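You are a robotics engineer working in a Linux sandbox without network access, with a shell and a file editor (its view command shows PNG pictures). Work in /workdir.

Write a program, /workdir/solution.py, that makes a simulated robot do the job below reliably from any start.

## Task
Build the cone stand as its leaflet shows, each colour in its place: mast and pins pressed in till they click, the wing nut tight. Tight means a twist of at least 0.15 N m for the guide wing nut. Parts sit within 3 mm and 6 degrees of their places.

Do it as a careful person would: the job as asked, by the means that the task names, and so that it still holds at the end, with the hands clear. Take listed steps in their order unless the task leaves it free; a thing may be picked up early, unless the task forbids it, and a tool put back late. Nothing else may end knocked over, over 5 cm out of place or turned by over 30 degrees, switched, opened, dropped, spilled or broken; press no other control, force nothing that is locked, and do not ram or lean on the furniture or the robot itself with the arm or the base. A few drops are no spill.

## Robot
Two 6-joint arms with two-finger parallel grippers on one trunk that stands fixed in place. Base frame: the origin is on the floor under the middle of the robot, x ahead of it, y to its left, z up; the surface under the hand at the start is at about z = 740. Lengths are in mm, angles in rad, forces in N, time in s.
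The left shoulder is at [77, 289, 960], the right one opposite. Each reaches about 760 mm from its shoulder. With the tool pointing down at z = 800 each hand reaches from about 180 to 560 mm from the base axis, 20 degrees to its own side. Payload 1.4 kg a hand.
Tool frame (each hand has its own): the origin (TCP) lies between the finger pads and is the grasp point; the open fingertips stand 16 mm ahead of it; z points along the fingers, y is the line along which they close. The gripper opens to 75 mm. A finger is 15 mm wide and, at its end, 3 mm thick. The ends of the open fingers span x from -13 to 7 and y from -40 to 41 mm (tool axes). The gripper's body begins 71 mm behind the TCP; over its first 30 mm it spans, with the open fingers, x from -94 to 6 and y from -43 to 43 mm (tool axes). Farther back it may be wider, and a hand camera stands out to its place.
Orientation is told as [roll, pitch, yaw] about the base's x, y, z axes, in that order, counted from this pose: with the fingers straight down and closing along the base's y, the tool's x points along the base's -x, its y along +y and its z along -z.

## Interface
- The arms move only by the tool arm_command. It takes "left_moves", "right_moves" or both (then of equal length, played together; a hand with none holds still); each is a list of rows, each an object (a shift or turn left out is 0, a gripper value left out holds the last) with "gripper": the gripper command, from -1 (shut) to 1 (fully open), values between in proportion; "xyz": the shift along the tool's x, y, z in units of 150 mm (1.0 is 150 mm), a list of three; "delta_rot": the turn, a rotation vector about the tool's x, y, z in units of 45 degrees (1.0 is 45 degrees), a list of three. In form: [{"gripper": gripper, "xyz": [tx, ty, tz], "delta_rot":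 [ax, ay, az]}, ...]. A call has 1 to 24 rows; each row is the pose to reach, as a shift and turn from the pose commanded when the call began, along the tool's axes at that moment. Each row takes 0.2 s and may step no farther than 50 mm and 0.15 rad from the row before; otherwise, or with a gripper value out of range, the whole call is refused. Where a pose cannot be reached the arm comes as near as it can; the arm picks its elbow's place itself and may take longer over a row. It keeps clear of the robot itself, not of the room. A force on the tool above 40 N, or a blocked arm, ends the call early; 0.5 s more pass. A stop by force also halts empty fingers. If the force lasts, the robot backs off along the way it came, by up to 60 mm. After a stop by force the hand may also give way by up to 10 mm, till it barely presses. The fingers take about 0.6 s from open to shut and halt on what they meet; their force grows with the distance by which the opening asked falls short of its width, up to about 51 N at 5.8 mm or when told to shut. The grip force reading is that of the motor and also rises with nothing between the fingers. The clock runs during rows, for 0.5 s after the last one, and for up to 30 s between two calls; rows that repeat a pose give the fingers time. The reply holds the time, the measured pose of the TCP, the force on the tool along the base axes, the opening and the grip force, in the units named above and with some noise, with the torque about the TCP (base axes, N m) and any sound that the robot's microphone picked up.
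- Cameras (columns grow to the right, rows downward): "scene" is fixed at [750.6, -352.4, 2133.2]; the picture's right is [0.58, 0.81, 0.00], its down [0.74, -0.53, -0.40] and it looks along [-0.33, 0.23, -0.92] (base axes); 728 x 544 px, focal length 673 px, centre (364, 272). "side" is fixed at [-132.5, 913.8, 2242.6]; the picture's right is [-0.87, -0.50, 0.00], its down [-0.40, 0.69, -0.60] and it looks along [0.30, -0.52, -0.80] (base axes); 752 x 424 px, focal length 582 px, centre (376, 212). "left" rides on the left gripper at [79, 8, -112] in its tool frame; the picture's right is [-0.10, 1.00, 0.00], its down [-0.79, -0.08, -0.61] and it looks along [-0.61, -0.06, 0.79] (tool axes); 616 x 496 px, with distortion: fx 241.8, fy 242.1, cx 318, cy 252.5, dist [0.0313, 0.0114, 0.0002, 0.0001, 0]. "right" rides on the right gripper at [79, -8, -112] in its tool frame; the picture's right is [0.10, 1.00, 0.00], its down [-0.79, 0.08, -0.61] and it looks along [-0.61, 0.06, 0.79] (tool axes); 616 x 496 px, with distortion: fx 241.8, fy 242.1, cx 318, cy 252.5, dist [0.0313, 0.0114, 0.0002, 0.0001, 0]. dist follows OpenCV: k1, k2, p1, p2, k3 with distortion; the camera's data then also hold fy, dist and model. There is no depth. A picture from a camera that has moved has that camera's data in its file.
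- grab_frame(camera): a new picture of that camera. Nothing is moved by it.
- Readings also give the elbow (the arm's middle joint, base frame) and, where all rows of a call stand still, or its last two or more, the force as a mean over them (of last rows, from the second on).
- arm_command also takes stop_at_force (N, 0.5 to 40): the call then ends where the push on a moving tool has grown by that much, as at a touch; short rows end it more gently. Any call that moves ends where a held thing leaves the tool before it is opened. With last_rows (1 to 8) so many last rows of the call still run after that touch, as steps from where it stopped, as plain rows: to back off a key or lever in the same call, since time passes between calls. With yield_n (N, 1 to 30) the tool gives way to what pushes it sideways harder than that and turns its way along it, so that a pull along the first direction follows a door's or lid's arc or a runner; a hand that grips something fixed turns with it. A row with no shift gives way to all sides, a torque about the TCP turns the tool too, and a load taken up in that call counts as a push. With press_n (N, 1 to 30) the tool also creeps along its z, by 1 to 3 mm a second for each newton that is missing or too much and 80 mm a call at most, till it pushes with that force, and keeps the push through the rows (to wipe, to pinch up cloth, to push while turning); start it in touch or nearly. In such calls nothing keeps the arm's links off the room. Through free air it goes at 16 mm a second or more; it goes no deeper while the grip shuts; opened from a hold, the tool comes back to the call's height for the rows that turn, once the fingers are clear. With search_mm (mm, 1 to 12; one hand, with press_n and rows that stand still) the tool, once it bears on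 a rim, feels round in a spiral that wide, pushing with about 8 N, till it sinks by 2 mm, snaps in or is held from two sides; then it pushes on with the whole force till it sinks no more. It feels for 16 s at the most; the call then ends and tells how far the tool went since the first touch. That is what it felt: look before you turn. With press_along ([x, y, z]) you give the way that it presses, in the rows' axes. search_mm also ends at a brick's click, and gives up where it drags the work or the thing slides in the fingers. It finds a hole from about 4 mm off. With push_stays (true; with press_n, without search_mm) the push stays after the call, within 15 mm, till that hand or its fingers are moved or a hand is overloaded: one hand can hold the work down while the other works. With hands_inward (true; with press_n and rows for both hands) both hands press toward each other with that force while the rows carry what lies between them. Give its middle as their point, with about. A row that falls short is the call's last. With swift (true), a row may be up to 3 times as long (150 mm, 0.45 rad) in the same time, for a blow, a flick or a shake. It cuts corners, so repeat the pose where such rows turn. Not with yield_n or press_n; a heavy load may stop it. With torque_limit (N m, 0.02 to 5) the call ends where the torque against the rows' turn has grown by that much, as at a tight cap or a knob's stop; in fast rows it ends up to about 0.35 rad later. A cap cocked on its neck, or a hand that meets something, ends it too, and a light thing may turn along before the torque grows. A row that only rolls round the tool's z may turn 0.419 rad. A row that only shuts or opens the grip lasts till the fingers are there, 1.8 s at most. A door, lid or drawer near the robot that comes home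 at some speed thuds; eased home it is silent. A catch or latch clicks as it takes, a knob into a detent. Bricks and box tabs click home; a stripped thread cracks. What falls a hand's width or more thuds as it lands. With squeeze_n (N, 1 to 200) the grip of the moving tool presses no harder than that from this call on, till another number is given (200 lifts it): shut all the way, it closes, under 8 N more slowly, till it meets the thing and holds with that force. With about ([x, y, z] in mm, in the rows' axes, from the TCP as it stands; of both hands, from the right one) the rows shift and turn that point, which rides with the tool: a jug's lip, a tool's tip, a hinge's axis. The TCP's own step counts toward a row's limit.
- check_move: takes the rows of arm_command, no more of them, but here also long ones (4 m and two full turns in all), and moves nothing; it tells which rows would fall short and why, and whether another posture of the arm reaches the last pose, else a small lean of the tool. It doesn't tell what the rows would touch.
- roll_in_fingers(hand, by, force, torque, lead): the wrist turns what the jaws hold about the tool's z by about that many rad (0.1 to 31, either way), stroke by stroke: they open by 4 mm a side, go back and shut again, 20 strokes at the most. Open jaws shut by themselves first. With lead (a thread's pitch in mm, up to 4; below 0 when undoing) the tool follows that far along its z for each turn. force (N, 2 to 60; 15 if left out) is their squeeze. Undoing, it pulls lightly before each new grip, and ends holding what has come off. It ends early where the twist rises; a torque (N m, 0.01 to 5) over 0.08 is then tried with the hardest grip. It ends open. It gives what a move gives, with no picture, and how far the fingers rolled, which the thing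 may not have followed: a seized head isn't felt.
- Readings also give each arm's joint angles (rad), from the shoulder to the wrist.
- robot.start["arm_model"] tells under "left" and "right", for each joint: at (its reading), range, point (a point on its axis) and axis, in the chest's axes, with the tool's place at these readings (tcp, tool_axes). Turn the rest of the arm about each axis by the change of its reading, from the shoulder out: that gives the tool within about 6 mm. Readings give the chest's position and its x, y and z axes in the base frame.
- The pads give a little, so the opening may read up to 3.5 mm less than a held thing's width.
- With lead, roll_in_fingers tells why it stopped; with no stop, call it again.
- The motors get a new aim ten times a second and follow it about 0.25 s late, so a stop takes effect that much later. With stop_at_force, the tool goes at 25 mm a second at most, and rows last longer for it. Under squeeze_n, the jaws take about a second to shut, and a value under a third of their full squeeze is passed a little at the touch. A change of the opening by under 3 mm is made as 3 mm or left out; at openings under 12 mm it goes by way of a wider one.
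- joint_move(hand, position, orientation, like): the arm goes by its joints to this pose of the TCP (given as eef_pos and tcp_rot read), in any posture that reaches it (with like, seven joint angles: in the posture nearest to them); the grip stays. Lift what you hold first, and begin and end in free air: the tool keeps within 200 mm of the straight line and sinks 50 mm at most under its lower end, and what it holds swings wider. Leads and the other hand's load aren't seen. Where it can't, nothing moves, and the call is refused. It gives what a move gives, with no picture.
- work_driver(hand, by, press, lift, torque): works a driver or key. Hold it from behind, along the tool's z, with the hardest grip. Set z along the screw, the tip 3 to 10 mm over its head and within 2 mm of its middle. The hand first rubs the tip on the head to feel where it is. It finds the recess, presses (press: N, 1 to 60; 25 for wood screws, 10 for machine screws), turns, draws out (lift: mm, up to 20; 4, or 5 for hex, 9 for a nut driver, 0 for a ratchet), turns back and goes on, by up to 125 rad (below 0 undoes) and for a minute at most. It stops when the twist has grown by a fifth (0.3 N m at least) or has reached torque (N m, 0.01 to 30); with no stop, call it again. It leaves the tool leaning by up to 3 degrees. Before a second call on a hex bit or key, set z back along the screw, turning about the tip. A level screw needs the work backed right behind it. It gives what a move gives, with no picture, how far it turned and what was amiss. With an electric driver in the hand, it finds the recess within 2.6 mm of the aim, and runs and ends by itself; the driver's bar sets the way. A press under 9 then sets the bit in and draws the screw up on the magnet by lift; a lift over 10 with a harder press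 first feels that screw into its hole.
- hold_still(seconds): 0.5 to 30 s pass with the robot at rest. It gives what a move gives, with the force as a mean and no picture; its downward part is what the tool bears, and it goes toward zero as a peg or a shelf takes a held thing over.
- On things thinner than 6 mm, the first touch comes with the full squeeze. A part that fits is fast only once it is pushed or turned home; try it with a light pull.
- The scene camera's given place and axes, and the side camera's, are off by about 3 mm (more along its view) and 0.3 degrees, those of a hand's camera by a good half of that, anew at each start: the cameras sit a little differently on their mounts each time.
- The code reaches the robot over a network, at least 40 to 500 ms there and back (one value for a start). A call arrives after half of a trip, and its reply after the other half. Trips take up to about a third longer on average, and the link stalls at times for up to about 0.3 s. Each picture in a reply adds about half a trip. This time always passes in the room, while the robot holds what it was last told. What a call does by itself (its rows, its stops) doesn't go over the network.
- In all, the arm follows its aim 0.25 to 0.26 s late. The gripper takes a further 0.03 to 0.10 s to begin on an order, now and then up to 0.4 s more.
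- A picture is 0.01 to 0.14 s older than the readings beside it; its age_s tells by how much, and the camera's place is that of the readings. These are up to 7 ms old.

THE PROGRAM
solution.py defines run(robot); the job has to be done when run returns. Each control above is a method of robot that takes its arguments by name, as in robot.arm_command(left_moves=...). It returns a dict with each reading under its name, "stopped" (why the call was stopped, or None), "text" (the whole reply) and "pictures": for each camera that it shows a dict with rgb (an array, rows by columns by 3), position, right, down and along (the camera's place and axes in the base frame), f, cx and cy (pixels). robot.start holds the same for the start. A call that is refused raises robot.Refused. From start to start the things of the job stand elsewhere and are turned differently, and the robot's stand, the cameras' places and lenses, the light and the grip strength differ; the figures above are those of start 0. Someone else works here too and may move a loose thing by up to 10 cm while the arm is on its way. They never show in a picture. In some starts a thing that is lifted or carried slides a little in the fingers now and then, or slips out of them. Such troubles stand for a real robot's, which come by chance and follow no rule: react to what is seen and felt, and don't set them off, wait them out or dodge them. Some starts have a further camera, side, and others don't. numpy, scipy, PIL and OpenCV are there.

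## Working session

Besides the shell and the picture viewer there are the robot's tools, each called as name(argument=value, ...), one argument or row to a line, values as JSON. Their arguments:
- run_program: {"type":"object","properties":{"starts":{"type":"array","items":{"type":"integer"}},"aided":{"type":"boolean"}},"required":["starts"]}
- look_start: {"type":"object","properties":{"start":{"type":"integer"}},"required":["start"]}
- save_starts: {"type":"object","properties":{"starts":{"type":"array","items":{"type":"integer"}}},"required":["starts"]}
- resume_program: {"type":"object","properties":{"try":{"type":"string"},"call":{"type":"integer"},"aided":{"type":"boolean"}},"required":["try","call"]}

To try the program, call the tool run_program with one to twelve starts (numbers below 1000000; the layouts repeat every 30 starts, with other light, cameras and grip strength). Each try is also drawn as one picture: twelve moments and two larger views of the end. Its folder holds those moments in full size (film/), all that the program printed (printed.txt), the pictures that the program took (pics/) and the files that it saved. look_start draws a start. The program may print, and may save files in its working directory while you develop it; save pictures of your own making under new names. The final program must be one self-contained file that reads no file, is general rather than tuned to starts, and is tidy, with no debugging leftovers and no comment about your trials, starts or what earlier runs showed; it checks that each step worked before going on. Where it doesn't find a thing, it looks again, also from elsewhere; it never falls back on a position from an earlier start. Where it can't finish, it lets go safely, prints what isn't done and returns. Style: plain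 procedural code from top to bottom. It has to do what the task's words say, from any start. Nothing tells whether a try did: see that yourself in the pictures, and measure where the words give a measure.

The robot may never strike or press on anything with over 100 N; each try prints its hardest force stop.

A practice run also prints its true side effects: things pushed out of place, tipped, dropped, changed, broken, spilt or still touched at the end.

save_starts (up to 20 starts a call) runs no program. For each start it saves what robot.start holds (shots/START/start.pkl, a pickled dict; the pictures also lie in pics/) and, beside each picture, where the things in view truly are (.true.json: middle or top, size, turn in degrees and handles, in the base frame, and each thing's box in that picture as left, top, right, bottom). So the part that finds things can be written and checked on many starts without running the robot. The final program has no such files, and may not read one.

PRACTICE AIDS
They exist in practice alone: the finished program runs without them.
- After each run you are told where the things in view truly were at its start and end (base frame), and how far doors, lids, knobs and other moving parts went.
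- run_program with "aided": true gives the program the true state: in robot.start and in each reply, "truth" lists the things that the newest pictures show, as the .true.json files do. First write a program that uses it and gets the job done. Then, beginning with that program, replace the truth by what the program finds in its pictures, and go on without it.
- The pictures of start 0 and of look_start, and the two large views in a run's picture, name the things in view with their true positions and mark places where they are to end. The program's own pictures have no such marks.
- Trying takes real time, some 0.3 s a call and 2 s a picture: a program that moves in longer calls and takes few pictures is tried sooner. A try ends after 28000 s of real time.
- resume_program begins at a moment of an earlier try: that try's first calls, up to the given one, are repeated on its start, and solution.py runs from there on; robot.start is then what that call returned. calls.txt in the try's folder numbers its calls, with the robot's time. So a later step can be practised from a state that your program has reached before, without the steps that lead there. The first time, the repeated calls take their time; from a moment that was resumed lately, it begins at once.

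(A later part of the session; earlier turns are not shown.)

```bash
cd /workdir && cat src/d_motion.py src/e_survey.py
```

```text
# ---------------------------------------------------------------- room to move

def gaps_to(thing, centres, radii):
    """The gap between a thing and each ball."""
    shape = thing.model
    local = apply(inverse(pose(thing)), centres)
    gaps = np.linalg.norm(local - shape.middle, axis=-1) - shape.radius
    near = gaps - radii < 40
    gaps[near] = np.maximum.reduceat(local[near] @ shape.planes[:, :3].T - shape.planes[:, 3], shape.firsts, 1).min(1)
    return gaps - radii


def hand_gaps(arm, tools, opening, skip=(), other=True, berth=5.0):
    """The room round the hand and arm at each of these reachable tool poses. All but the fingers get a berth."""
    balls = hand_balls(arm.hand, opening)
    balls[2 * len(FINGER_BALLS):, 3] += berth
    frames = true_links(arm, joints_at(arm, tools))
    hand, (centres, radii) = apply(tools, balls[:, :3]), arm_balls(frames)
    own = np.concatenate([apply(frames[0], COLUMN), apply(frames[1], LINK_BALLS[1][:, :3])], 1)
    gaps = (np.linalg.norm(hand[:, ::-3, None] - own[:, None], axis=3).min(2) - balls[::-3, 3]).min(1) - 62
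    return np.minimum(gaps, ball_gaps(arm, np.concatenate([hand, centres], 1), np.r_[balls[:, 3], radii + berth], skip, other))


def ball_gaps(arm, centres, radii, skip=(), other=True):
    gaps = np.full(len(centres), 40.0)
    low, high = centres.min((0, 1)) - 100, centres.max((0, 1)) + 100
    for thing in known():
        middle = apply(pose(thing), thing.model.middle[None])[0]
        if thing not in skip and np.linalg.norm(np.clip(middle, low, high) - middle) < thing.model.radius:
            gaps = np.minimum(gaps, gaps_to(thing, centres, radii).min(1))
    if other:
        others, sizes = robot_balls(world.arms[OTHER[arm.hand]])
        for centre, size in zip(others, sizes):
            if (centre > low).all() and (centre < high).all():
                gaps = np.minimum(gaps, (np.linalg.norm(centres - centre, axis=2) - radii).min(1) - size - 8)
    return gaps


def path_gaps(arm, joints):
    """The room round the arm and what it holds at each of these true joint angles."""
    tools = true_links(arm, joints)[6] @ arm.tool.local
    load = arm.load
    gaps = hand_gaps(arm, tools, arm.opening, (load,))
    if load:
        gaps = np.minimum(gaps, ball_gaps(arm, apply(tools @ load.local, load.model.skin), 0.0, (load,)))
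    return gaps


def reach_room(arm, tools):
    return joint_room(readings_for(arm, joints_at(arm, tools)))


def between(arm, a, b, step, turn_step):
    """Joint angles from a to b, so many that the tool and wrist step no farther than given."""
    tools = links(arm.hand, np.linspace(a, b, 13))[6]
    steps = pose_step(inverse(tools[:-1]) @ tools[1:])
    count = 12 * max(np.linalg.norm(steps[:, :3], axis=1).max() / step, np.linalg.norm(steps[:, 3:], axis=1).max() / turn_step)
    return np.linspace(a, b, int(max(count, abs(b - a).max() / turn_step)) + 2)[1:]


def route(arm, goal, margin=18.0):
    """Corners, as true joint angles, of a free way to the goal. Close to its ends less room will do."""
    start = true_joints(arm, arm.q)
    ends = np.array([start, goal])
    end_tools, end_gaps = links(arm.hand, ends)[6], path_gaps(arm, ends)

    def free(a, b):
        joints = between(arm, a, b, 14, 0.07)
        apart = inverse(end_tools)[:, None] @ links(arm.hand, joints)[6]
        distances = np.linalg.norm(apart[..., :3, 3], axis=-1) + 40 * np.linalg.norm(apart[..., :3, :3] - np.eye(3), axis=(2, 3))
        return (path_gaps(arm, joints) > np.minimum(margin, (end_gaps[:, None] - 2 + 0.15 * distances).min(0))).all()

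    def exits(end, tool):
        count = 50
        rises = world.random.uniform((-150, -60, 0), (40, 60, 220), (count, 3)) * np.linspace(0.25, 1.2, count)[:, None]
        rises[:4] = (0, 0, 40), (0, 0, 90), (-30, 0, 150), -80 * tool[:3, Z]
        pitches = world.random.uniform(0, 0.6, count) * (np.arange(count) >= 4)
        joints = np.vstack([np.r_[end[0], PARKED[1:]], solve_joints(arm.hand, shift(*rises.T) @ tool @ turn(Y, -pitches))])
        joints = joints[joint_room(joints) > 0.03]
        return joints[path_gaps(arm, joints) > margin / 2][:20]

    if free(start, goal):
        return [goal]
    nodes = np.vstack([ends, exits(start, end_tools[0]), exits(goal, end_tools[1])])
    lengths = np.linalg.norm(nodes[:, None] - nodes, axis=2) + 0.3
    lengths[0, 1] = lengths[1, 0] = np.inf
    cleared, failures = np.zeros(lengths.shape, bool), np.zeros(len(nodes))
    for _ in range(120):
        distances, previous = dijkstra(lengths + ~cleared * (failures[:, None] + failures), indices=1, return_predecessors=True)
        if np.isinf(distances[0]):
            break
        way = [0]
        while way[-1] != 1:
            way.append(previous[way[-1]])
        for i, j in zip(way, way[1:]):
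            if not (cleared[i, j] or free(nodes[i], nodes[j])):
                lengths[i, j] = lengths[j, i] = np.inf
                failures[[i, j]] += 0.3
                break
            cleared[i, j] = cleared[j, i] = True
        else:
            return list(nodes[way[1:]])
    return None


# ---------------------------------------------------------------- moving

FRICTION = np.array([[0.26, 0.1, 0.1, 0.3, 0.36, 0.28], [0, 0.065, 0.045, 0.15, 0, 0]]) * DEG  # idle, and per N m of load
STIFFNESS = np.array([80.0, 80, 80, 10, 10, 10])  # N m per rad
PARKED = np.array([-1.4, -0.5, 1.75, 1.0, np.pi / 2, 0.0])


def rows_for(arm, commands, opening=None):
    """The rows of a call for these joint angles. Steps that are too long for one row are halved."""
    chain = np.vstack([arm.q + arm.lead, commands])
    tools = links(arm.hand, chain)[6]
    steps = pose_step(inverse(tools[:-1]) @ tools[1:])
    long = (np.linalg.norm(steps[:, :3], axis=1) > 48) | (np.linalg.norm(steps[:, 3:], axis=1) > 0.145)
    commands = np.insert(commands, np.flatnonzero(long), (chain[:-1] + chain[1:])[long] / 2, 0)
    steps = pose_step(inverse(tools[0]) @ links(arm.hand, commands)[6])
    rows = [{'xyz': (step[:3] / 150).tolist(), 'delta_rot': (step[3:] / (np.pi / 4)).tolist()} for step in steps]
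    if opening is not None:
        rows[0]['gripper'] = float(np.clip(opening / 37.5 - 1, -1, 1))
    return rows


def lose(thing, why):
    thing.last_seen = pose(thing)[:3, 3]
    thing.local = thing.parent = None
    for arm in world.arms.values():
        arm.load = None if arm.load is thing else arm.load
    raise Trouble(f'the {thing.kind} {why}')


def command(arm, commands, opening=None, **options):
    """One call. The lead is how far the command lies beyond the readings."""
    try:
        reply = note(world.robot.arm_command(**{arm.hand + '_moves': rows_for(arm, commands, opening)}, **options))
    except world.robot.Refused as refusal:
        raise Trouble(f'a move of the {arm.hand} arm was refused ({refusal})')
    world.clicks += 'snap' in reply['text'] or 'click' in reply['text']
    if 'out of reach' in reply['text']:
        reply['stopped'] = reply['stopped'] or 'short'
    arm.lead = np.zeros(6) if reply['stopped'] else commands[-1] - arm.q
    if arm.load and arm.opening < 0.4 * arm.width:
        lose(arm.load, 'has left the fingers')
    return reply


def bearing(arm, q, force):
    """How far each soft joint must be commanded ahead for the gripped point to push straight down with that force."""
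    lever = links(arm.hand, q)[6][:3, :3] @ arm.grip_point
    return jacobian(arm.hand, q).T @ np.r_[0, 0, -force, np.cross(lever, (0, 0, -force))] / 1000 / STIFFNESS


def play(arm, joints, opening=None, touching=False, force=0.0, **options):
    """Leads the arm through true joint angles, a row each, making up for friction and play. Ends at a stop.
    In free air, most of what the arm then falls short by is put down to its droop."""
    for part in np.array_split(joints, 1 + (len(joints) - 1) // 20):
        before, slack, commands = true_joints(arm, arm.q), arm.slack, []
        frictions = FRICTION[0] + FRICTION[1] * abs(weight_torques(arm.hand, part))
        lead = arm.lead
        for wanted, reading, friction in zip(part, readings_for(arm, part), frictions):
            lead = np.clip(lead + 3 * (wanted - before), -friction, friction)
            slack = np.clip(slack + (wanted - before) / (0.1 * DEG), -1, 1)
            commands.append(reading + lead + arm.errors[2] * (slack - arm.slack) + bearing(arm, reading, force))
            before = wanted
        reply = command(arm, np.array(commands), opening, **options)
        if reply['stopped']:
            break
        if not touching:
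            arm.lead = 0.7 * lead + 0.3 * arm.lead
    return reply


def push(arm, force, drop=0.0):
    """Pushes straight down from where the tool is, or from so much lower."""
    goal = arm.q + np.linalg.solve(jacobian(arm.hand, arm.q), (0, 0, -drop, 0, 0, 0)) + bearing(arm, arm.q, force)
    return command(arm, np.vstack([between(arm, arm.q + arm.lead, goal, 12, 0.05), goal, goal]))


def travel(arm, goal, opening=None):
    """Goes through free air to true joint angles."""
    for _ in range(3):
        corners = None if np.isnan(goal).any() else route(arm, goal) or route(arm, goal, 12) or route(arm, goal, 7)
        if corners is None:
            raise Trouble(f'no free way for the {arm.hand} arm')
        legs = [between(arm, a, b, 36, 0.11) for a, b in zip([true_joints(arm, arm.q)] + corners, corners)]
        if not play(arm, np.vstack([np.vstack([leg, leg[-1]]) for leg in legs]), opening)['stopped']:
            return
    raise Trouble(f'the {arm.hand} arm is held up')


def glide(arm, T, step=10.0, **options):
    """Moves the tool straight to T."""
    here = pose(arm.tool)
    way = pose_step(inverse(here) @ T)
    count = int(max(np.linalg.norm(way[:3]) / step, np.linalg.norm(way[3:]) / (0.006 * step))) + 1
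    joints = joints_at(arm, blend(here, T, np.arange(1, count + 1) / count))
    if joint_room(joints).min() < -0.04:
        raise Trouble(f'the {arm.hand} arm cannot reach')
    return play(arm, np.vstack([joints, joints[-1]]), **options)


def settle(arm, T, point, slack, tries=4):
    """Glides to T again and again till a point of the tool is within the slack, given along the base's axes."""
    for _ in range(tries):
        off = apply(pose(arm.tool), point[None])[0] - apply(T, point[None])[0]
        log('      off', off)
        if np.linalg.norm(off / slack) < 1:
            return True
        glide(arm, T, 5)
    return False


def fold(arm, swing=-0.35):
    """Folds the arm up, swung outward at least so far."""
    if arm.q[0] > swing + 0.1 or abs(arm.q - PARKED)[1:].max() > 0.2:
        travel(arm, np.r_[swing, PARKED[1:]])


def make_way(arm):
    fold(world.arms[OTHER[arm.hand]])


# ---------------------------------------------------------------- looking

def sight_lines_free(eyes, points, arm):
    """For each eye, the share of the points that neither a thing nor this arm hides."""
    starts, ends = np.repeat(eyes, len(points), 0), np.tile(points, (len(eyes), 1))
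    hidden = np.any([hidden_by(thing, starts, ends, 0.5) for thing in known()], 0)
    rays = ends - starts
    for centre, radius in zip(*robot_balls(arm)):
        nearest = np.clip(np.sum(rays * (centre - starts), 1) / np.sum(rays * rays, 1), 0, 1)
        hidden |= np.linalg.norm(starts + nearest[:, None] * rays - centre, axis=1) < radius
    return 1 - hidden.reshape(len(eyes), -1).mean(1)


def view_poses(arm, point, distances, pitches):
    """Tool poses from which the hand's camera has the point in the clear part of its picture."""
    yaws, pitches, distances, rises = (a.ravel() for a in np.meshgrid(np.arange(0, 360, 15) * DEG, np.array(pitches) * DEG,
                                                                    distances, (0.25, 0.6)))
    seen = apply(world.cameras[arm.hand].local, unit(np.c_[0 * rises, -rises, 1 + 0 * rises]) * distances[:, None])
    tools = tool_pose(point, yaws, pitches) @ shift(*-seen.T)
    return tools[reach_room(arm, tools) > 0.08]


def look_at(arm, point, distance=200.0, unlike=(), steep=1.0):
    """Takes a picture of the place from a free spot, if it can from another direction than the given ones."""
    tools = view_poses(arm, point, distance * np.array([1, 1.25, 1.6]), (-15, 0, 15, 30, 45, 60))
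    if not len(tools):
        return None
    eyes = (tools @ world.cameras[arm.hand].local)[:, :3, 3]
    sights = unit(eyes - point)
    joints = joints_at(arm, tools)
    costs = (np.linalg.norm(eyes - point, axis=1) / distance + 1.5 * abs(steep - sights[:, Z]) + 0.15 * abs(joints - arm.q).max(1)
             - 2 * sight_lines_free(eyes, point + 12 * round_about(4) + (0, 0, 25 * (steep == 1)), world.arms[OTHER[arm.hand]]))
    for direction in unlike:
        costs += 3 * np.maximum(abs(sights @ direction) - 0.5, 0) ** 2 + 6 * np.maximum(sights @ direction - 0.85, 0)
    order = np.argsort(costs)[:200]
    for i in order[path_gaps(arm, joints[order]) > 25][:4]:
        if route(arm, joints[i]):
            travel(arm, joints[i])
            picture, = photograph(arm.hand)
            aim_roughly(picture)
            picture.direction = sights[i]
            return picture
    return None


# ---------------------------------------------------------------- finding everything

FAN = np.arange(-12, 13, 3) * DEG
ENOUGH = {'table': -1, 'leaflet': -1, 'rack': 0.25, 'nut': 0.35, 'dish': 0.6, 'white': 0.55, 'base': 0.65}
LOOSE = ('holder',) * 3 + ('dish',) * 3 + CONE_COLOURS + ('collar',)


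def middle_of(thing):
    return apply(pose(thing), thing.model.middle[None])[0]


def follow_mast(mast, picture):
    """The mast's sides do not tell where it ends, so its colour is followed along it. Its tenon shows which way it points."""
    view = inverse(picture.pose) @ pose(mast)
    face = 5 * round_about(4)[np.argmax(round_about(4) @ inverse(view)[:3, 3])]
    points = apply(view, face + np.outer(np.arange(-40, MAST_LENGTH + 40), (0, 0, 1)))
    pixels = project(picture, points)
    cream = in_sight(picture, points, pixels) * (2 * read_at(likeness(picture, 'cream'), pixels) - 1)
    offsets = np.arange(-40, 41)
    offset = offsets[np.argmax(np.convolve(cream, np.ones(int(MAST_LENGTH)), 'valid') - 0.1 * abs(offsets))]
    log('follow', offset)
    if abs(offset) > 1:
        mast.local = mast.local @ shift(z=offset)
        loosen(mast, doubt((0, 0, 1.5), 0))


def find(thing, pictures, centre, radius, **options):
    """Searches for the thing and, if it is seen well enough, takes its pose into the filter."""
    guesses = search(thing, pictures, np.array(centre, float), radius, **options)
    guesses = [guess for guess in guesses if guess[0] > max(ENOUGH.get(thing.kind, 0.5), guesses[0][0] - 0.1)]
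    if not guesses:
        return False

    def merit(guess):
        put_seen(thing, *guess[1:], pictures[-1].camera)
        return guess[0] + 0.5 * fit(pictures[-1:], [thing], trial=True).get(thing, (0, 0))[0]

    put_seen(thing, *max(guesses, key=merit)[1:], pictures[-1].camera)
    fit(pictures[-1:], [thing])
    if thing.kind == 'mast':
        follow_mast(thing, pictures[-1])
    return True


def find_missing(pictures):
    """Searches the pictures for everything whose place is not known."""
    middle = pose(world.base)[:3, 3]
    for thing in world.things:
        if thing.local is None and thing.kind in ('board', 'rack'):
            find(thing, pictures, middle + ((-60, -290, 0) if thing.kind == 'board' else (-160, 0, 0)), 100, yaws=FAN)
            if thing.local is not None and thing.kind == 'board':
                stock_board(thing)
        elif thing.local is None and thing.kind in LOOSE + ('mast', 'guide'):
            find(thing, pictures, middle + (60, -20, 0), (330, 480), rests=thing.model.rests[:1])


def stock_board(board):
    """Pins, pads and washer have their places on the board."""
    for kind, x, spread, z in (('pin', 135, 68, 22), ('pad', -30, 72, 17), ('washer', -110, 0, 17)):
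        for y in {-spread, 0, spread}:
            thing = add_thing(kind)
            put(thing, shift(x, y, z), doubt((1.2, 1.2, 0.5), 0.7), board)
            attach(thing, None)


def first_look(pictures):
    """Finds what a picture from above shows."""
    world.base = add_thing('base')
    if not find(world.base, pictures, (500, 0), (170, 230), yaws=FAN):
        raise Trouble('the base is not to be seen')
    middle = pose(world.base)[:3, 3]
    table = add_thing('table')
    find(table, pictures, middle + (165, -215, 0), 48, yaws=[0.0])
    add_thing('neighbours', np.eye(4), parent=table)
    find(add_thing('leaflet'), pictures, middle + (250, 0, 0), (70, 90), yaws=FAN)
    for kind in ('board', 'rack', 'mast', 'guide', 'nut') + LOOSE:
        add_thing(kind)
    find_missing(pictures)


def review(pictures):
    """Fits the pictures, and searches for things that are not where they should show. Returns what was seen."""
    verdicts = fit(pictures)
    for thing, (quality, amount) in list(verdicts.items()):
        if quality > 0.55 or amount < 15 or thing.kind == 'finger' or thing.parent is not None:
            continue
        mark_taken(pictures[-1], ())
        if quality > 0.4 or colour_match(pictures[-1], thing.model, pose(thing)[None])[0] > -0.2:
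            loosen(thing, doubt((1, 1, 0), (0, 0, 50 / thing.model.radius)))
        elif find(thing, pictures, middle_of(thing), 110):
            verdicts.update(fit(pictures, [thing]))
    return {thing for thing, (quality, amount) in verdicts.items() if quality > 0.45 and amount > 8}


def nearest_arm(point):
    return world.arms['left' if point[Y] > 0 else 'right']


def examine(thing, point, radius):
    """Searches for a small thing from close above. A second picture, from the side, confirms it and tells how it leans."""
    arm = nearest_arm(point)
    thing.local = None
    make_way(arm)
    near = max(135, 2 * thing.model.radius)
    above = look_at(arm, point, max(near + 15, 2.2 * radius))
    if not above:
        return False
    review([above])
    if not find(thing, [above], point, radius, seeds=10):
        return False
    middle = shift(*thing.model.middle)
    loosen(thing, doubt(0.5, 5), middle)
    aslant = look_at(arm, middle_of(thing), near, [above.direction], steep=0.8) or above
    fit([aslant], [other for other in known() if other is not thing])
    home_in(thing, [aslant], doubt(1.2, 8), middle)
    quality, amount = fit([aslant], [thing]).get(thing, (0, 0))
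    if quality < 0.5 or amount < 40:
        thing.local = None
    return thing.local is not None


def hunt(thing):
    """Finds a lost thing: first the likeliest spots in a picture from above are examined, then the whole table."""
    for arm in world.arms.values():
        fold(arm, PARKED[0])
    scene = photograph('scene')
    review(scene)
    middle = pose(world.base)[:3, 3]
    centre, radius = (middle + (0, -260, 0), (330, 260)) if thing.last_seen is None else (thing.last_seen, 160)
    spots = []
    for _, T, _ in search(thing, scene, centre, radius, rests=thing.model.rests[:2], seeds=25):
        spot = apply(T, thing.model.middle[None])[0]
        if len(spots) < 3 and all(np.linalg.norm(spot - other) > 60 for other in spots):
            spots.append(spot)
    sweep = np.array([(x, y, TABLE) for x in range(240, 700, 150) for y in range(-525, 530, 150)])
    sweep = sweep[on_table(sweep)]
    sweep = sweep[np.argsort(np.linalg.norm(sweep - centre, axis=1))]
    for spot, radius in [(spot, 35) for spot in spots] + [(spot, 90) for spot in sweep]:
        if examine(thing, spot, radius):
            return
    raise Trouble(f'the {thing.kind} is nowhere to be seen')


def survey():
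    """Folds the arms away, finds the things from above and lets each hand's camera learn its arm's errors."""
    for arm in world.arms.values():
        start = true_joints(arm, arm.q)
        folded = np.r_[start[0], PARKED[1:]]
        play(arm, np.vstack([between(arm, start, folded, 36, 0.11), between(arm, folded, PARKED, 36, 0.11)]))
    first_look(photograph('scene'))
    middle = pose(world.base)[:3, 3]
    for hand, arm in world.arms.items():
        make_way(arm)
        directions = []
        for offset, distance in (((-20, 130, 0), 360), ((60, 240, 0), 280), ((-120, 100, 0), 260)):
            picture = look_at(arm, middle + np.array(offset) * (1, SIDE[hand], 1), distance, directions)
            if picture:
                directions.append(picture.direction)
                review([picture])
                find_missing([picture])
```

```bash
cd /workdir && cat src/f_grasp.py
```

```text
# ---------------------------------------------------------------- ways to hold the parts

def grips(points, pitches, ahead, width, spare, yaws=(0,), best=20, cost=0.0):
    """Grips on points of the part that lie so far ahead of the TCP. Rows of (tool pose, ahead, width, opening, cost)."""
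    return [(tool_pose(point, yaw * DEG, pitch * DEG) @ shift(-0.1 * ahead, 0, -ahead), ahead, width, width + 2 * spare,
             cost + abs(pitch - best) / 100 + 0.03 * i)
            for i, point in enumerate(points) for yaw in yaws for pitch in pitches]


def spins(count):
    return turn(Z, np.arange(count) * 2 * np.pi / count)


def handling(holds, alike, squeeze, lift, entry, leeway=2.0, picks=None):
    """Alike are the turns that leave the part the same, picks those by which a grip may be turned to pick it up.
    Lift frees the part from its peg, and entry is how far it slides into its place."""
    poses, aheads, widths, openings, costs = map(np.array, zip(*holds))
    return Record(poses=poses, aheads=aheads, widths=widths, openings=openings, costs=costs, alike=alike, squeeze=squeeze, lift=lift,
                  entry=entry, leeway=leeway, picks=alike if picks is None else picks)


STEEP = range(-30, 66, 5)
FLIPPED = shift(z=14) @ UPSIDE_DOWN
SPOOL = handling(grips([(0, 0, 92)], range(-30, 96, 5), 2, 47, 12), spins(24), 20, 15, 70)
HANDLING = {
    'mast': handling(grips([(0, 0, z) for z in (85, 100, 115, 135, 150)], range(55, 96, 5), 7, 10, 9, best=60), spins(4), 200, 25, 35,
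                     picks=np.vstack([spins(4) @ turn(Z, roll * DEG) for roll in (0, -8, 8, -16, 16)])),
    'collar': handling(grips([(0, 0, 9)], range(0, 101, 5), 10, 26, 8, best=45), spins(4), 12, 15, 45,
                       picks=np.vstack([spins(4), FLIPPED @ spins(4)])),
    'pin': handling(grips([(0, 0, 42), (0, 0, 60)], range(-30, 91, 5), 3, 5.8, 10), spins(24), 200, 25, 12),
    'dish': handling(grips([(0, 0, 12.5)], STEEP, 11, 17.4, 9), spins(24), 30, 15, 78),
    'pad': handling(grips([(0, 0, 5.5)], STEEP, 12, 55.4, 6), spins(24), 8, 15, 75, leeway=1.2),
    'holder': handling(grips([(0, 0, 38)], range(-30, 121, 5), 5, 36.6, 10), spins(24), 25, 15, 62),
    'gold': SPOOL, 'blue': SPOOL, 'white': SPOOL,
    'guide': handling(grips([(0, 0, 8)], STEEP, 9, 20, 8, yaws=(0, 180)), spins(1), 200, 25, 22),
    'washer': handling(grips([(0, 0, 2)], STEEP, 11, 18, 7), spins(24), 15, 15, 9, leeway=1.0),
    'nut': handling([grip for spare, cost in ((6, 0), (3.5, 0.5))
                     for grip in grips([(0, 0, 12)], range(-90, 161, 10), 9, 34.7, spare, (90,), 30, cost)], spins(2), 30, 15, 8),
}
REACH_IN = 40.0
LET_GO = 8.0


def make_seat(kind, parent, local):
    """A place for a part, with the turns that will do there and the moves for which the hand needs room."""
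    how = HANDLING[kind]
    return Record(kind=kind, parent=parent, local=local, turns=dict.fromkeys(SIDE, how.alike),
                  moves=shift(z=np.array([how.entry / 2, how.entry + 13])))


def seat_pose(seat):
    return pose(seat.parent) @ seat.local


def floor_lift(thing, T, tools, openings):
    """How far the tool must be raised for the fingertips to stay on the floor on which the thing lies at T."""
    underside = apply(T, thing.model.skin)[:, Z].min()
    lying = underside < floor_under(apply(T, thing.model.middle[None]), *known('rack'))[0] + 3
    tips = apply(tools, np.array([(-3, 0, 16), (6, 0, 16)]))[..., Z].min(-1) - abs(tools[..., Z, Y]) * (openings / 2 + 3.4)
    return lying * np.clip(underside + 0.8 - tips, 0, 10)


def holds_at(arm, thing, T, turns, moves, poses, openings, caution=1.0):
    """For each of these grips, the cost of holding the thing at T, turned in the best of these ways, and of moving it on."""
    if not len(turns):
        return Record(costs=np.full(len(poses), np.inf), turns=poses)
    kept = thing.local, thing.parent
    thing.local, thing.parent = T, None
    openings = np.tile(openings, len(turns))
    tools = (T @ turns[:, None] @ poses).reshape(-1, 4, 4)
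    tools = shift(z=floor_lift(thing, T, tools, openings)) @ tools
    way = np.stack([tools @ shift(z=-back) for back in (0, REACH_IN / 2, REACH_IN)]
                   + [shift(*T[:3, 3]) @ move @ shift(*-T[:3, 3]) @ tools for move in moves])
    room, slopes = reach_room(arm, way).min(0), abs(tools[:, Z, Y])
    gaps = np.where((room > 0.01 + 0.03 * caution) & (slopes < 0.55), 40.0, -10.0)
    for i, tried in enumerate(way):
        for opening in np.unique(openings):
            left = (gaps > 2 * caution - 2) & (openings == opening)
            if left.any():
                gaps[left] = np.minimum(gaps[left], hand_gaps(arm, tried[left], opening, (thing,) * (i > 2), False, 4 + 4 * caution))
    thing.local, thing.parent = kept
    costs = 0.04 / (abs(room) + 0.03) + 1.5 / (np.maximum(gaps, 0) + 2) + 0.2 * abs(joints_at(arm, tools)[:, 5]) + 2 * slopes
    costs = np.where(gaps > 2 * caution - 2, costs + world.variety * world.random.random(len(costs)), np.inf).reshape(len(turns), -1)
    return Record(costs=costs.min(0), turns=turns[costs.argmin(0)])


def pick_holds(thing, T):
    how = HANDLING[thing.kind]
    return {hand: holds_at(arm, thing, T, how.picks, [shift(z=how.lift)], how.poses, how.openings) for hand, arm in world.arms.items()}


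def seat_holds(thing, seat):
    how = HANDLING[thing.kind]
    return {hand: holds_at(arm, thing, seat_pose(seat), seat.turns[hand], seat.moves, how.poses, how.widths + LET_GO)
            for hand, arm in world.arms.items()}


def present_hold(arm, T, turns, moves, caution):
    """The cost of bringing the load to T as it truly sits in the fingers, and the turn that suits best, or None."""
    holds = holds_at(arm, arm.load, T, turns, moves, inverse(arm.load.local)[None], [arm.width + LET_GO], caution)
    return Record(cost=holds.costs[0], turn=holds.turns[0]) if np.isfinite(holds.costs[0]) else None


def best_hold(thing, here, there):
    """The cheapest hand and grip that will do at both places, or None."""
    choices = [(here[hand].costs + there[hand].costs + HANDLING[thing.kind].costs, hand) for hand in SIDE]
    costs, hand = min(choices, key=lambda choice: choice[0].min())
    i = costs.argmin()
    if np.isfinite(costs[i]):
        return Record(cost=costs[i], thing=thing, arm=world.arms[hand], grip=i, pick=here[hand].turns[i])
    return None


def free_spots(thing):
    """Spots on the table where the thing could be put down, those with the most room for a hand first."""
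    reach = min(thing.model.radius, 45)
    x, y = np.meshgrid(np.arange(230, 620, 15), np.arange(-480, 481, 15))
    spots = np.c_[x.ravel(), y.ravel(), np.full(x.size, TABLE + 6)]
    around = spots + (1.5 * reach + 10) * round_about(8)[:, None]
    floors = floor_under(around)
    spots[:, Z] = floors[0] + 6
    spots = spots[on_table(around).all(0) & (np.ptp(floors, axis=0) == 0) & (floors[0] < TABLE + 10)]
    others = [other for other in known() if other.kind != 'table' and other is not thing]
    skins = np.vstack([apply(pose(other), other.model.skin) for other in others])
    low, high = (cKDTree(skins[skins[:, Z] > TABLE + z]).query(spots + (0, 0, 1.5 * z))[0] for z in (10, 60))
    handy = 2 * np.minimum(low - reach, 45) + 0.5 * np.minimum(high, 200) - 0.2 * abs(np.hypot(spots[:, X] - 60, abs(spots[:, Y]) - 300) - 320)
    chosen = []
    for spot in spots[np.argsort(-handy)]:
        if len(chosen) < 12 and all(np.linalg.norm(spot - other) > 70 for other in chosen):
            chosen.append(spot)
    return chosen


def resting_poses(thing, spot):
    """The ways to lay the thing on that spot. Each comes with the poses in which it may come to rest."""
    shape = thing.model
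    for rests in shape.layings:
        for yaw in np.arange(0, 360 // (shape.repeats or 360) if rests[0] is UPRIGHT else 360, 30) * DEG:
            poses = [laid_down(thing, shift(*spot) @ turn(Z, yaw) @ rest @ shift(*-shape.middle)) for rest in rests]
            skin = apply(poses[0], shape.skin)
            if ball_gaps(None, skin[None], 0.0, (thing, *known('table', 'board')), other=False)[0] > 12 and on_table(skin).all():
                yield poses


def plan_stop(thing, first_leg, there):
    """A place on the table from which the thing can be taken to its seat, in one leg or else in two.
    first_leg tells the hold by which it gets to a place. Returns that hold and the place."""
    stops, plans = [], []
    for count, spot in enumerate(free_spots(thing)):
        for poses in resting_poses(thing, spot):
            holds = [pick_holds(thing, T) for T in poses]
            first, lasts = first_leg(poses[0], holds[0]), [best_hold(thing, here, there) for here in holds]
            last = sum(last.cost if last else 20 for last in lasts) / len(lasts)
            stops.append(Record(pose=poses[0], holds=holds[0], first=first, last=last))
            if first and lasts[0]:
                plans.append((first.cost + last, first, poses[0]))
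        if plans and count >= 2 and min(plan[0] for plan in plans) < 10:
            break
    if not plans:
        plans = [(stop.first.cost + onward.last, stop.first, stop.pose) for stop in stops if stop.first
                 for onward in stops if onward.last < 20 and best_hold(thing, stop.holds, onward.holds)]
    if not plans:
        raise Trouble(f'no way to take the {thing.kind} to its place')
    return min(plans, key=lambda plan: plan[0])[1:]


def plan_pick(things, there):
    """The hold that takes one of the things to the seat or, if none does that, to a place from which one does."""
    heres = [pick_holds(thing, pose(thing)) for thing in things]
    direct = [hold for hold in (best_hold(thing, here, there) for thing, here in zip(things, heres)) if hold]
    if direct:
        return min(direct, key=lambda hold: hold.cost)
    thing, here = min(zip(things, heres), key=lambda pair: min(holds.costs.min() for holds in pair[1].values()))
    return plan_stop(thing, lambda T, holds: best_hold(thing, here, holds), there)[0]
```

```bash
cd /workdir && cat src/g_job.py; cat dev/x12.py dev/w.py dev/mk.py
```

```text
# ---------------------------------------------------------------- picking up

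def set_grip(arm, opening, rows=1, **options):
    return command(arm, np.tile(arm.q + arm.lead, (rows, 1)), opening, **options)


def grasp_pose(hold):
    """The tool's pose for this hold, and whether the fingertips are on the floor in it."""
    how, T = HANDLING[hold.thing.kind], pose(hold.thing)
    tool = T @ hold.pick @ how.poses[hold.grip]
    lift = floor_lift(hold.thing, T, tool, how.openings[hold.grip])
    return shift(z=lift) @ tool, lift > 1


def check_load(arm, picture=None):
    """Looks where the thing sits in the fingers, in which it may have slid, and at what lies round it."""
    thing, gripped = arm.load, inverse(arm.nominal)
    picture = picture or photograph(arm.hand)[0]
    loosen(thing, doubt((0.25, 0.1, 0.25), (0.1, 0.3, 0.2)), gripped)
    quality, amount = fit([picture], [thing], trial=True).get(thing, (1, 0))
    if quality < 0.6:
        home_in(thing, [picture], doubt((3, 0.3, 3), (1, 5, 2)), gripped)
    review([picture])
    log('in hand', show(thing.local @ gripped), sig(thing, arm.tool))


def pick_up(hold):
    thing, arm, how = hold.thing, hold.arm, HANDLING[hold.thing.kind]
    world.work = thing
    make_way(arm)
    arm.opening = opening = how.openings[hold.grip]
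    planned, on_floor = grasp_pose(hold)
    travel(arm, joints_at(arm, planned @ shift(z=-REACH_IN)), opening)
    for back in (14, 2):
        picture, = photograph(arm.hand)
        seen = review([picture])
        if thing.kind == 'mast':
            follow_mast(thing, picture)
        log('moved', show(inverse(planned) @ grasp_pose(hold)[0]), sig(thing, arm.tool))
        if thing not in seen:
            lose(thing, 'is not where it was')
        if np.linalg.norm(pose_step(inverse(planned) @ grasp_pose(hold)[0]) / doubt(8, 10)) > 1:
            raise Trouble(f'the {thing.kind} has moved')
        glide(arm, grasp_pose(hold)[0] @ shift(z=-back))
    settle(arm, grasp_pose(hold)[0], np.zeros(3), np.array([1.8, 1.8, how.leeway]))
    if on_floor:
        glide(arm, shift(z=-2) @ grasp_pose(hold)[0], 3, touching=True)
    arm.width, arm.nominal = how.widths[hold.grip], inverse(how.poses[hold.grip])
    arm.grip_point = np.array([0, 0, how.aheads[hold.grip]])
    log('off', show(inverse(grasp_pose(hold)[0]) @ pose(arm.tool)))
    set_grip(arm, 0, squeeze_n=how.squeeze)
    if not -4 < arm.opening - arm.width < 2.5:
        set_grip(arm, opening)
        glide(arm, planned @ shift(z=-REACH_IN), 7)
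        lose(thing, 'was missed by the fingers')
    arm.load = thing
    attach(thing, arm.tool, hold.pick)
    loosen(thing, doubt((0.4, 3, 0.4), (5, 0.5, 3)), inverse(arm.nominal))
    glide(arm, shift(z=how.lift) @ pose(arm.tool), 5)
    assume(thing, arm.tool, arm.nominal, doubt((50, 0.3, 50), (0.7, 90, 1)), inverse(arm.nominal))
    check_load(arm)


def let_go(arm, parent=None):
    """Eases off, opens the fingers and draws them back."""
    push(arm, 0)
    thing, arm.load = arm.load, None
    attach(thing, parent)
    set_grip(arm, arm.width + LET_GO)
    glide(arm, pose(arm.tool) @ shift(z=-REACH_IN), 7)
    return thing


def lay_down(arm, T):
    travel(arm, joints_at(arm, shift(z=20) @ T @ inverse(arm.load.local)))
    check_load(arm)
    for height in (6, -1):
        glide(arm, shift(z=height) @ T @ inverse(arm.load.local), 4, touching=height < 0)
    return let_go(arm)


def hold_for_laying(arm, T):
    return present_hold(arm, T, HANDLING[arm.load.kind].alike, [shift(z=25)], 0.5)


def take(seat):
    """Gets a part into a hand that can bring it to the seat, by way of the table if need be.
    Returns the arm and the seat, turned to suit the grip."""
    things = [thing for thing in world.things if thing.kind == seat.kind and not thing.built]
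    for thing in things:
        if thing.local is None:
            hunt(thing)
    there = seat_holds(things[0], seat)
    for _ in range(4):
        if not any(arm.load for arm in world.arms.values()):
            review(photograph('scene'))
            hold = plan_pick(things, there)
            log('PLAN', seat.kind, hold.arm.hand, hold.grip, '%.1f' % hold.cost, show(grasp_pose(hold)[0]))
            pick_up(hold)
        arm = next(arm for arm in world.arms.values() if arm.load)
        onward = present_hold(arm, seat_pose(seat), seat.turns[arm.hand], seat.moves, 0)
        if onward:
            return arm, Record(parent=seat.parent, local=seat.local @ onward.turn)
        hold, T = plan_stop(arm.load, lambda T, _: hold_for_laying(arm, T), there)
        log('STOP', show(T))
        thing = lay_down(arm, T @ hold.turn)
        thing.last_seen = middle_of(thing)
        if not examine(thing, thing.last_seen, 30):
            hunt(thing)
        log('lies', show(pose(thing)))
    raise Trouble(f'no good grip on the {seat.kind}')


# ---------------------------------------------------------------- putting in place

def tool_over(arm, seat, height, aside=(0, 0)):
    """The tool's pose that holds its load so high over the seat."""
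    return seat_pose(seat) @ shift(*aside, height) @ inverse(arm.load.local)


def tip_of(thing):
    return np.array([[0, 0, thing.model.skin[:, Z].min()]])


def offset_from(seat, thing):
    """Where the thing's lower end is, counted from where it belongs."""
    return (apply(inverse(seat_pose(seat)) @ pose(thing), tip_of(thing)) - tip_of(thing))[0]


def aim(arm, seat, height, aside=(0, 0), slack=0.8):
    settle(arm, tool_over(arm, seat, height, aside), apply(arm.load.local, tip_of(arm.load))[0], np.array([slack, slack, 2.5]))


def hover(arm, seat):
    """Brings the load over its seat, and down to just above where it enters."""
    height = HANDLING[arm.load.kind].entry
    make_way(arm)
    travel(arm, joints_at(arm, tool_over(arm, seat, height + 12)))
    for above, slack in ((8, 3.0), (4, 0.8)):
        check_load(arm)
        log('rel', show(inverse(seat_pose(seat)) @ pose(arm.load)), sig(arm.load, seat.parent))
        aim(arm, seat, height + above, slack=slack)
    checkpoint('above ' + arm.load.kind)


def watch(arm):
    """Has the other hand's camera look at the load's lower end from the side."""
    point = apply(pose(arm.load), tip_of(arm.load))[0]
    own = unit(pose(world.cameras[arm.hand])[:3, 3] - point)
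    picture = look_at(world.arms[OTHER[arm.hand]], point, 150, [own], steep=0.4)
    if picture:
        check_load(arm, picture)


def sink(arm, seat, aside, force):
    """Slides the load down as far as a light push takes it. Returns its height over the seat."""
    height = offset_from(seat, arm.load)[Z]
    drop = 10
    while height > -1:
        drop = min(height + 4, drop)
        glide(arm, tool_over(arm, seat, height - drop, aside), 4, touching=True)
        free = height - offset_from(seat, arm.load)[Z] > 0.6 * drop
        if not free:
            push(arm, force, 2)
        before, (*aside, height) = height, offset_from(seat, arm.load)
        drop = 15 if free and height > 25 else 10
        log('   sink', np.r_[aside, height], rpy(inverse(seat_pose(seat)) @ pose(arm.load)))
        if before - height < 2:
            break
    return height


ASIDE = np.vstack([[0, 0, 0], 1.4 * round_about(6), 2.8 * round_about(10)])[:, :2]


def lower(arm, seat, enough, force=3.0):
    """Lowers the load to its seat. Where it catches, it is lifted a little and tried again close by."""
    height = sink(arm, seat, (0, 0), force)
    for count, aside in enumerate(ASIDE):
        if height < enough:
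            return
        glide(arm, shift(z=4) @ pose(arm.tool), 4)
        if count == 0:
            watch(arm)
            log('rel', show(inverse(seat_pose(seat)) @ pose(arm.load)), sig(arm.load, seat.parent))
        aim(arm, seat, offset_from(seat, arm.load)[Z], aside, 0.6)
        height = sink(arm, seat, aside, force)
    draw_out(arm, seat)
    raise Trouble(f'the {arm.load.kind} does not go into its place')


def draw_out(arm, seat):
    glide(arm, shift(z=HANDLING[arm.load.kind].entry + 12 - offset_from(seat, arm.load)[Z]) @ pose(arm.tool), 5)


def confirm(arm, thing, seat):
    """Checks in a picture that the thing has come to rest in its seat. From then on it is a landmark."""
    put(thing, seat.local, doubt((0.6, 0.6, 3), 1.5), seat.parent)
    picture, = photograph(arm.hand)
    home_in(thing, [picture], doubt((0.6, 0.6, 4), 1.5))
    quality, amount = fit([picture]).get(thing, (0, 0))
    log('CONFIRM', thing.kind, '%.2f/%.0f' % (quality, amount), show(inverse(seat_pose(seat)) @ pose(thing)), sig(thing, seat.parent))
    thing.built = True
    checkpoint(thing.kind)


# ---------------------------------------------------------------- the steps

def press_in(seat):
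    """Mast and pins are pressed ever harder till the click is heard."""
    arm, turned = take(seat)
    hover(arm, turned)
    clicks = world.clicks
    lower(arm, turned, 0.65 * HANDLING[seat.kind].entry)
    for force in (10, 16, 21, 25, 29, 33):
        if world.clicks > clicks or push(arm, force)['stopped']:
            break
    if world.clicks == clicks:
        push(arm, 0)
        draw_out(arm, turned)
        raise Trouble(f'the {seat.kind} does not click')
    confirm(arm, let_go(arm, seat.parent), seat)


def slip_on(seat):
    """Parts that only have to be slid down to their seat."""
    arm, turned = take(seat)
    hover(arm, turned)
    lower(arm, turned, max(5, 0.3 * HANDLING[seat.kind].entry))
    confirm(arm, let_go(arm, seat.parent), seat)


def slide_collar(seat):
    """The hand can only follow the collar down the mast if it leans well back. So it lets the collar turn in a light grip."""
    collar = next(thing for thing in world.things if thing.kind == 'collar')
    leaning = np.array([hold[0] for hold in grips([(0, 0, 9)], range(56, 80, 2), 10, 26, 0)])
    top = make_seat('collar', seat.parent, shift(z=COLLAR_SLIDE) @ seat.local)

    def way_down(arm, T, spin, stop):
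        """The leaning grip with the most room from the top of the mast to so high over the seat, or None."""
        costs = holds_at(arm, collar, T @ shift(z=stop), spin[None], shift(z=np.linspace(20, COLLAR_SLIDE - stop, 5)),
                         leaning, np.full(len(leaning), 26 + LET_GO), 0.5).costs
        return leaning[costs.argmin()] if np.isfinite(costs.min()) else None

    for stop in (0, 15, 30, 60):
        top.turns = {hand: np.array([spin for spin in spins(4) if way_down(arm, seat_pose(seat), spin, stop) is not None])
                     for hand, arm in world.arms.items()}
        if any(np.isfinite(holds.costs).any() for holds in seat_holds(collar, top).values()):
            break
    arm, turned = take(top)
    hover(arm, turned)
    lower(arm, turned, 8)
    low = Record(parent=seat.parent, local=shift(z=-COLLAR_SLIDE) @ turned.local)
    grip = way_down(arm, seat_pose(low), UPRIGHT, stop)
    if grip is None:
        draw_out(arm, turned)
        raise Trouble('no room to lead the collar down')
    log('stop', stop, 'grip', show(grip), 'had', show(inverse(collar.local)))
    set_grip(arm, 0, squeeze_n=4)
    pivot = shift(*arm.grip_point)
    lean = pose_step(collar.local @ grip)[4]
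    glide(arm, pose(arm.tool) @ pivot @ turn(Y, lean) @ inverse(pivot), 5, touching=True)
    collar.local, arm.nominal = pivot @ turn(Y, -lean) @ inverse(pivot) @ collar.local, inverse(grip)
    loosen(collar, doubt((1.5, 0, 1.5), (0, 3, 0)), grip)
    check_load(arm)
    log('rel', show(inverse(seat_pose(low)) @ pose(collar)))
    checkpoint('pivoted')
    lower(arm, Record(parent=low.parent, local=shift(z=stop) @ low.local), 25)
    confirm(arm, let_go(arm, seat.parent), seat)


COLLAR_SLIDE = 156.0


def do(step, kind, parent, x, y, z):
    """Carries out a step. After a mishap it is begun anew, with more and more variety in the choice of grips."""
    for attempt in range(6):
        world.variety = 0.4 * attempt
        try:
            return step(make_seat(kind, parent, shift(x, y, z)))
        except Trouble as trouble:
            print(f'{kind}: {trouble}')
            log('TROUBLE', trouble)
            checkpoint('trouble')
    raise Trouble(f'the {kind} is not in its place')


def build():
    base = world.base
    mast = next(thing for thing in world.things if thing.kind == 'mast')
    steps = ([(press_in, 'mast', base, 75, 0, 11), (slide_collar, 'collar', base, 75, 0, 45)]
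             + [(step, kind, base, 0, y, z) for step, kind, z in ((press_in, 'pin', 20), (slip_on, 'dish', 28), (slip_on, 'pad', 33),
                                                                 (slip_on, 'holder', 44)) for y in PIN_PLACES]
             + [(slip_on, colour, base, 0, y, 38) for colour, y in zip(CONE_COLOURS, PIN_PLACES)]
             + [(slip_on, 'guide', mast, 0, 0, MAST_LENGTH), (slip_on, 'washer', mast, 0, 0, MAST_LENGTH + 12)])
    return steps
def rel(name,seat,thing): log(name,'rel',show(inverse(seat_pose(seat))@pose(thing)),sig(thing,seat.parent))
def start_nut(seat):
    seat.turns=dict.fromkeys(SIDE,spins(36)); seat.moves=[shift(z=8),shift(z=21),turn(Z,-25*DEG)@shift(z=5),turn(Z,-50*DEG)@shift(z=5)]
    arm,seat=take(seat); nut=arm.load; hover(arm,seat)
    watch(arm); aim(arm,seat,11,slack=0.5); rel('watch',seat,nut); checkpoint('aimed')
    sink(arm,seat,(0,0),3); rel('sunk',seat,nut); checkpoint('sunk')
    C=shift(*pose(nut)[:3,3]); T=inverse(C)@pose(arm.tool)
    for a in range(0,100,20):
        tools=C@turn(Z,-(a+np.array([5,10,15,20,20]))*DEG)@T
        if reach_room(arm,tools).min()<0.01: break
        play(arm,joints_at(arm,tools),touching=True,force=4); rel('turned',seat,nut)
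    push(arm,0); checkpoint('turned'); photograph('left','right')
    let_go(arm,seat.parent); photograph('left','right')
def body(robot):
    if not hasattr(world,'base'): set_up(robot); survey(); checkpoint('survey')
    steps=build(); steps.append((start_nut,'nut',steps[-1][2],0,0,MAST_LENGTH+14))
    for s in steps[getattr(world,'step',0):]:
        log('STEP',s[1]); do(*s); world.step=getattr(world,'step',0)+1; checkpoint('done '+s[1])


# ================================================================ development wrapper
import pickle, io, zlib, base64, time, traceback, os
np.set_printoptions(precision=2, suppress=True, linewidth=200)
class _P(pickle.Pickler):
    def persistent_id(s, o):
        if o is Record: return 'Record'
        if o is world.robot: return 'robot'
        if isinstance(o, Record):
            for k, m in MODELS.items():
                if o is m: return 'M' + k
    def reducer_override(s, o):
        return (Record, (), o.__dict__) if isinstance(o, Record) else NotImplemented
class _U(pickle.Unpickler):
    def persistent_load(s, i): return Record if i == 'Record' else s.robot if i == 'robot' else MODELS[i[1:]]
def dump_world():
    b = io.BytesIO(); _P(b).dump(world.__dict__); return zlib.compress(b.getvalue(), 1)
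def load_world(data, robot):
    u = _U(io.BytesIO(zlib.decompress(data))); u.robot = robot; world.__dict__.clear(); world.__dict__.update(u.load())
DEV = Record(n=0, lines=[], tape=[], shots=True, truth=None, t0=time.process_time(), last=None, w0=time.time())
def log(*a): DEV.lines.append(f'[{DEV.n}] ' + ' '.join(str(x) for x in a))
def checkpoint(name=''):
    open(f'ck_{DEV.n:04d}.bin', 'wb').write(dump_world()); log('CHECKPOINT', name, 'cpu %.0f wall %.0f' % (time.process_time() - DEV.t0, time.time() - DEV.w0)); flush()
def flush():
    open('log.txt', 'w').write('\n'.join(DEV.lines) + '\n')
class Spy:
    def __init__(s, r): s.r, s.start, s.Refused = r, r.start, r.Refused
    def __getattr__(s, name):
        def call(**k):
            DEV.n += 1
            try: rep = getattr(s.r, name)(**k)
            except s.Refused as e:
                log('REFUSED', name, e); DEV.tape.append((name, k, str(e))); raise
            DEV.truth = rep.get('truth', DEV.truth)
            DEV.tape.append((name, k, {a: ({c: {**p, 'rgb': cv2.imencode('.png', p['rgb'], [cv2.IMWRITE_PNG_COMPRESSION, 1])[1]} for c, p in v.items()} if a == 'pictures' else v) for a, v in rep.items()}))
            if name != 'grab_frame' and 'left_eef_pos' in rep:
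                DEV.last = rep
                for h in SIDE:
                    if h + '_moves' in k or k.get('hand') == h:
                        extra = [l for l in rep['text'].split('\n') if not l.startswith(('left', 'right', 'chest', 't:'))]
                        log('   ', h[0], len(k.get(h + '_moves', ())), {a: (np.round(v, 2).tolist() if a != 'hand' else v) for a, v in k.items() if not a.endswith('_moves')} or '', 't', rep['t'], rep[h + '_eef_pos'], 'F', rep[h + '_ft_force'], 'M', rep[h + '_moment'], 'w', rep[h + '_width'], rep[h + '_finger_force'], *extra)
            return rep
        return call
_fit = fit
def fit(pictures, things=None, trial=False):
    v = _fit(pictures, things, trial)
    if trial: return v
    if DEV.shots:
        for p in pictures:
            cv2.imwrite(f'o{DEV.n:04d}_{p.name}.jpg', drawn(p, 1.5), [cv2.IMWRITE_JPEG_QUALITY, 85])
    log('  fit', '+'.join(p.name for p in pictures), ' '.join(f'{t.kind[:4]}:{q:.2f}/{a:.0f}' for t, (q, a) in v.items() if t.kind != 'finger' and (q < 0.55 or things is not None or t is getattr(world, 'work', None))))
    return v
def dev_main(robot, body, saved=None):
    spy = Spy(robot)
    try:
        if saved:
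            DEV.n = saved[0]; load_world(base64.b64decode(saved[1]), spy)
        body(spy)
    except Exception:
        tb = traceback.format_exc(); print(tb[-700:]); log(tb)
    try: checkpoint('end')
    except Exception: flush()
    pickle.dump((robot.start, saved, DEV.tape), open('tape.pkl', 'wb'))
def list_things():
    for t in world.things: log(t.kind, None if t.local is None else show(pose(t)), sig(t, world.base) if t.local is not None else '')
"""mk.py experiment.py [checkpoint.bin] -> solution.py"""
import sys,glob,base64,re
src=''.join(open(f).read() for f in sorted(glob.glob('/workdir/src/[a-z]_*.py')))
src=src.replace('\ndef run(robot)','\ndef real_run(robot)')
out=src+'\n\n'+open('/workdir/dev/draw.py').read()+open('/workdir/dev/w.py').read()+'\n'+open(sys.argv[1]).read()
saved=None
if len(sys.argv)>2: saved=(int(re.search(r'ck_(\d+)',sys.argv[2]).group(1)),base64.b64encode(open(sys.argv[2],'rb').read()).decode())
out+=f'\nSAVED={saved!r}\n'+"def run(robot): dev_main(robot, body, SAVED) if robot.start['t']>1 or 'gather' not in globals() else dev_main(robot, gather)\n"
open('/workdir/solution.py','w').write(out); compile(out,'s','exec')
```

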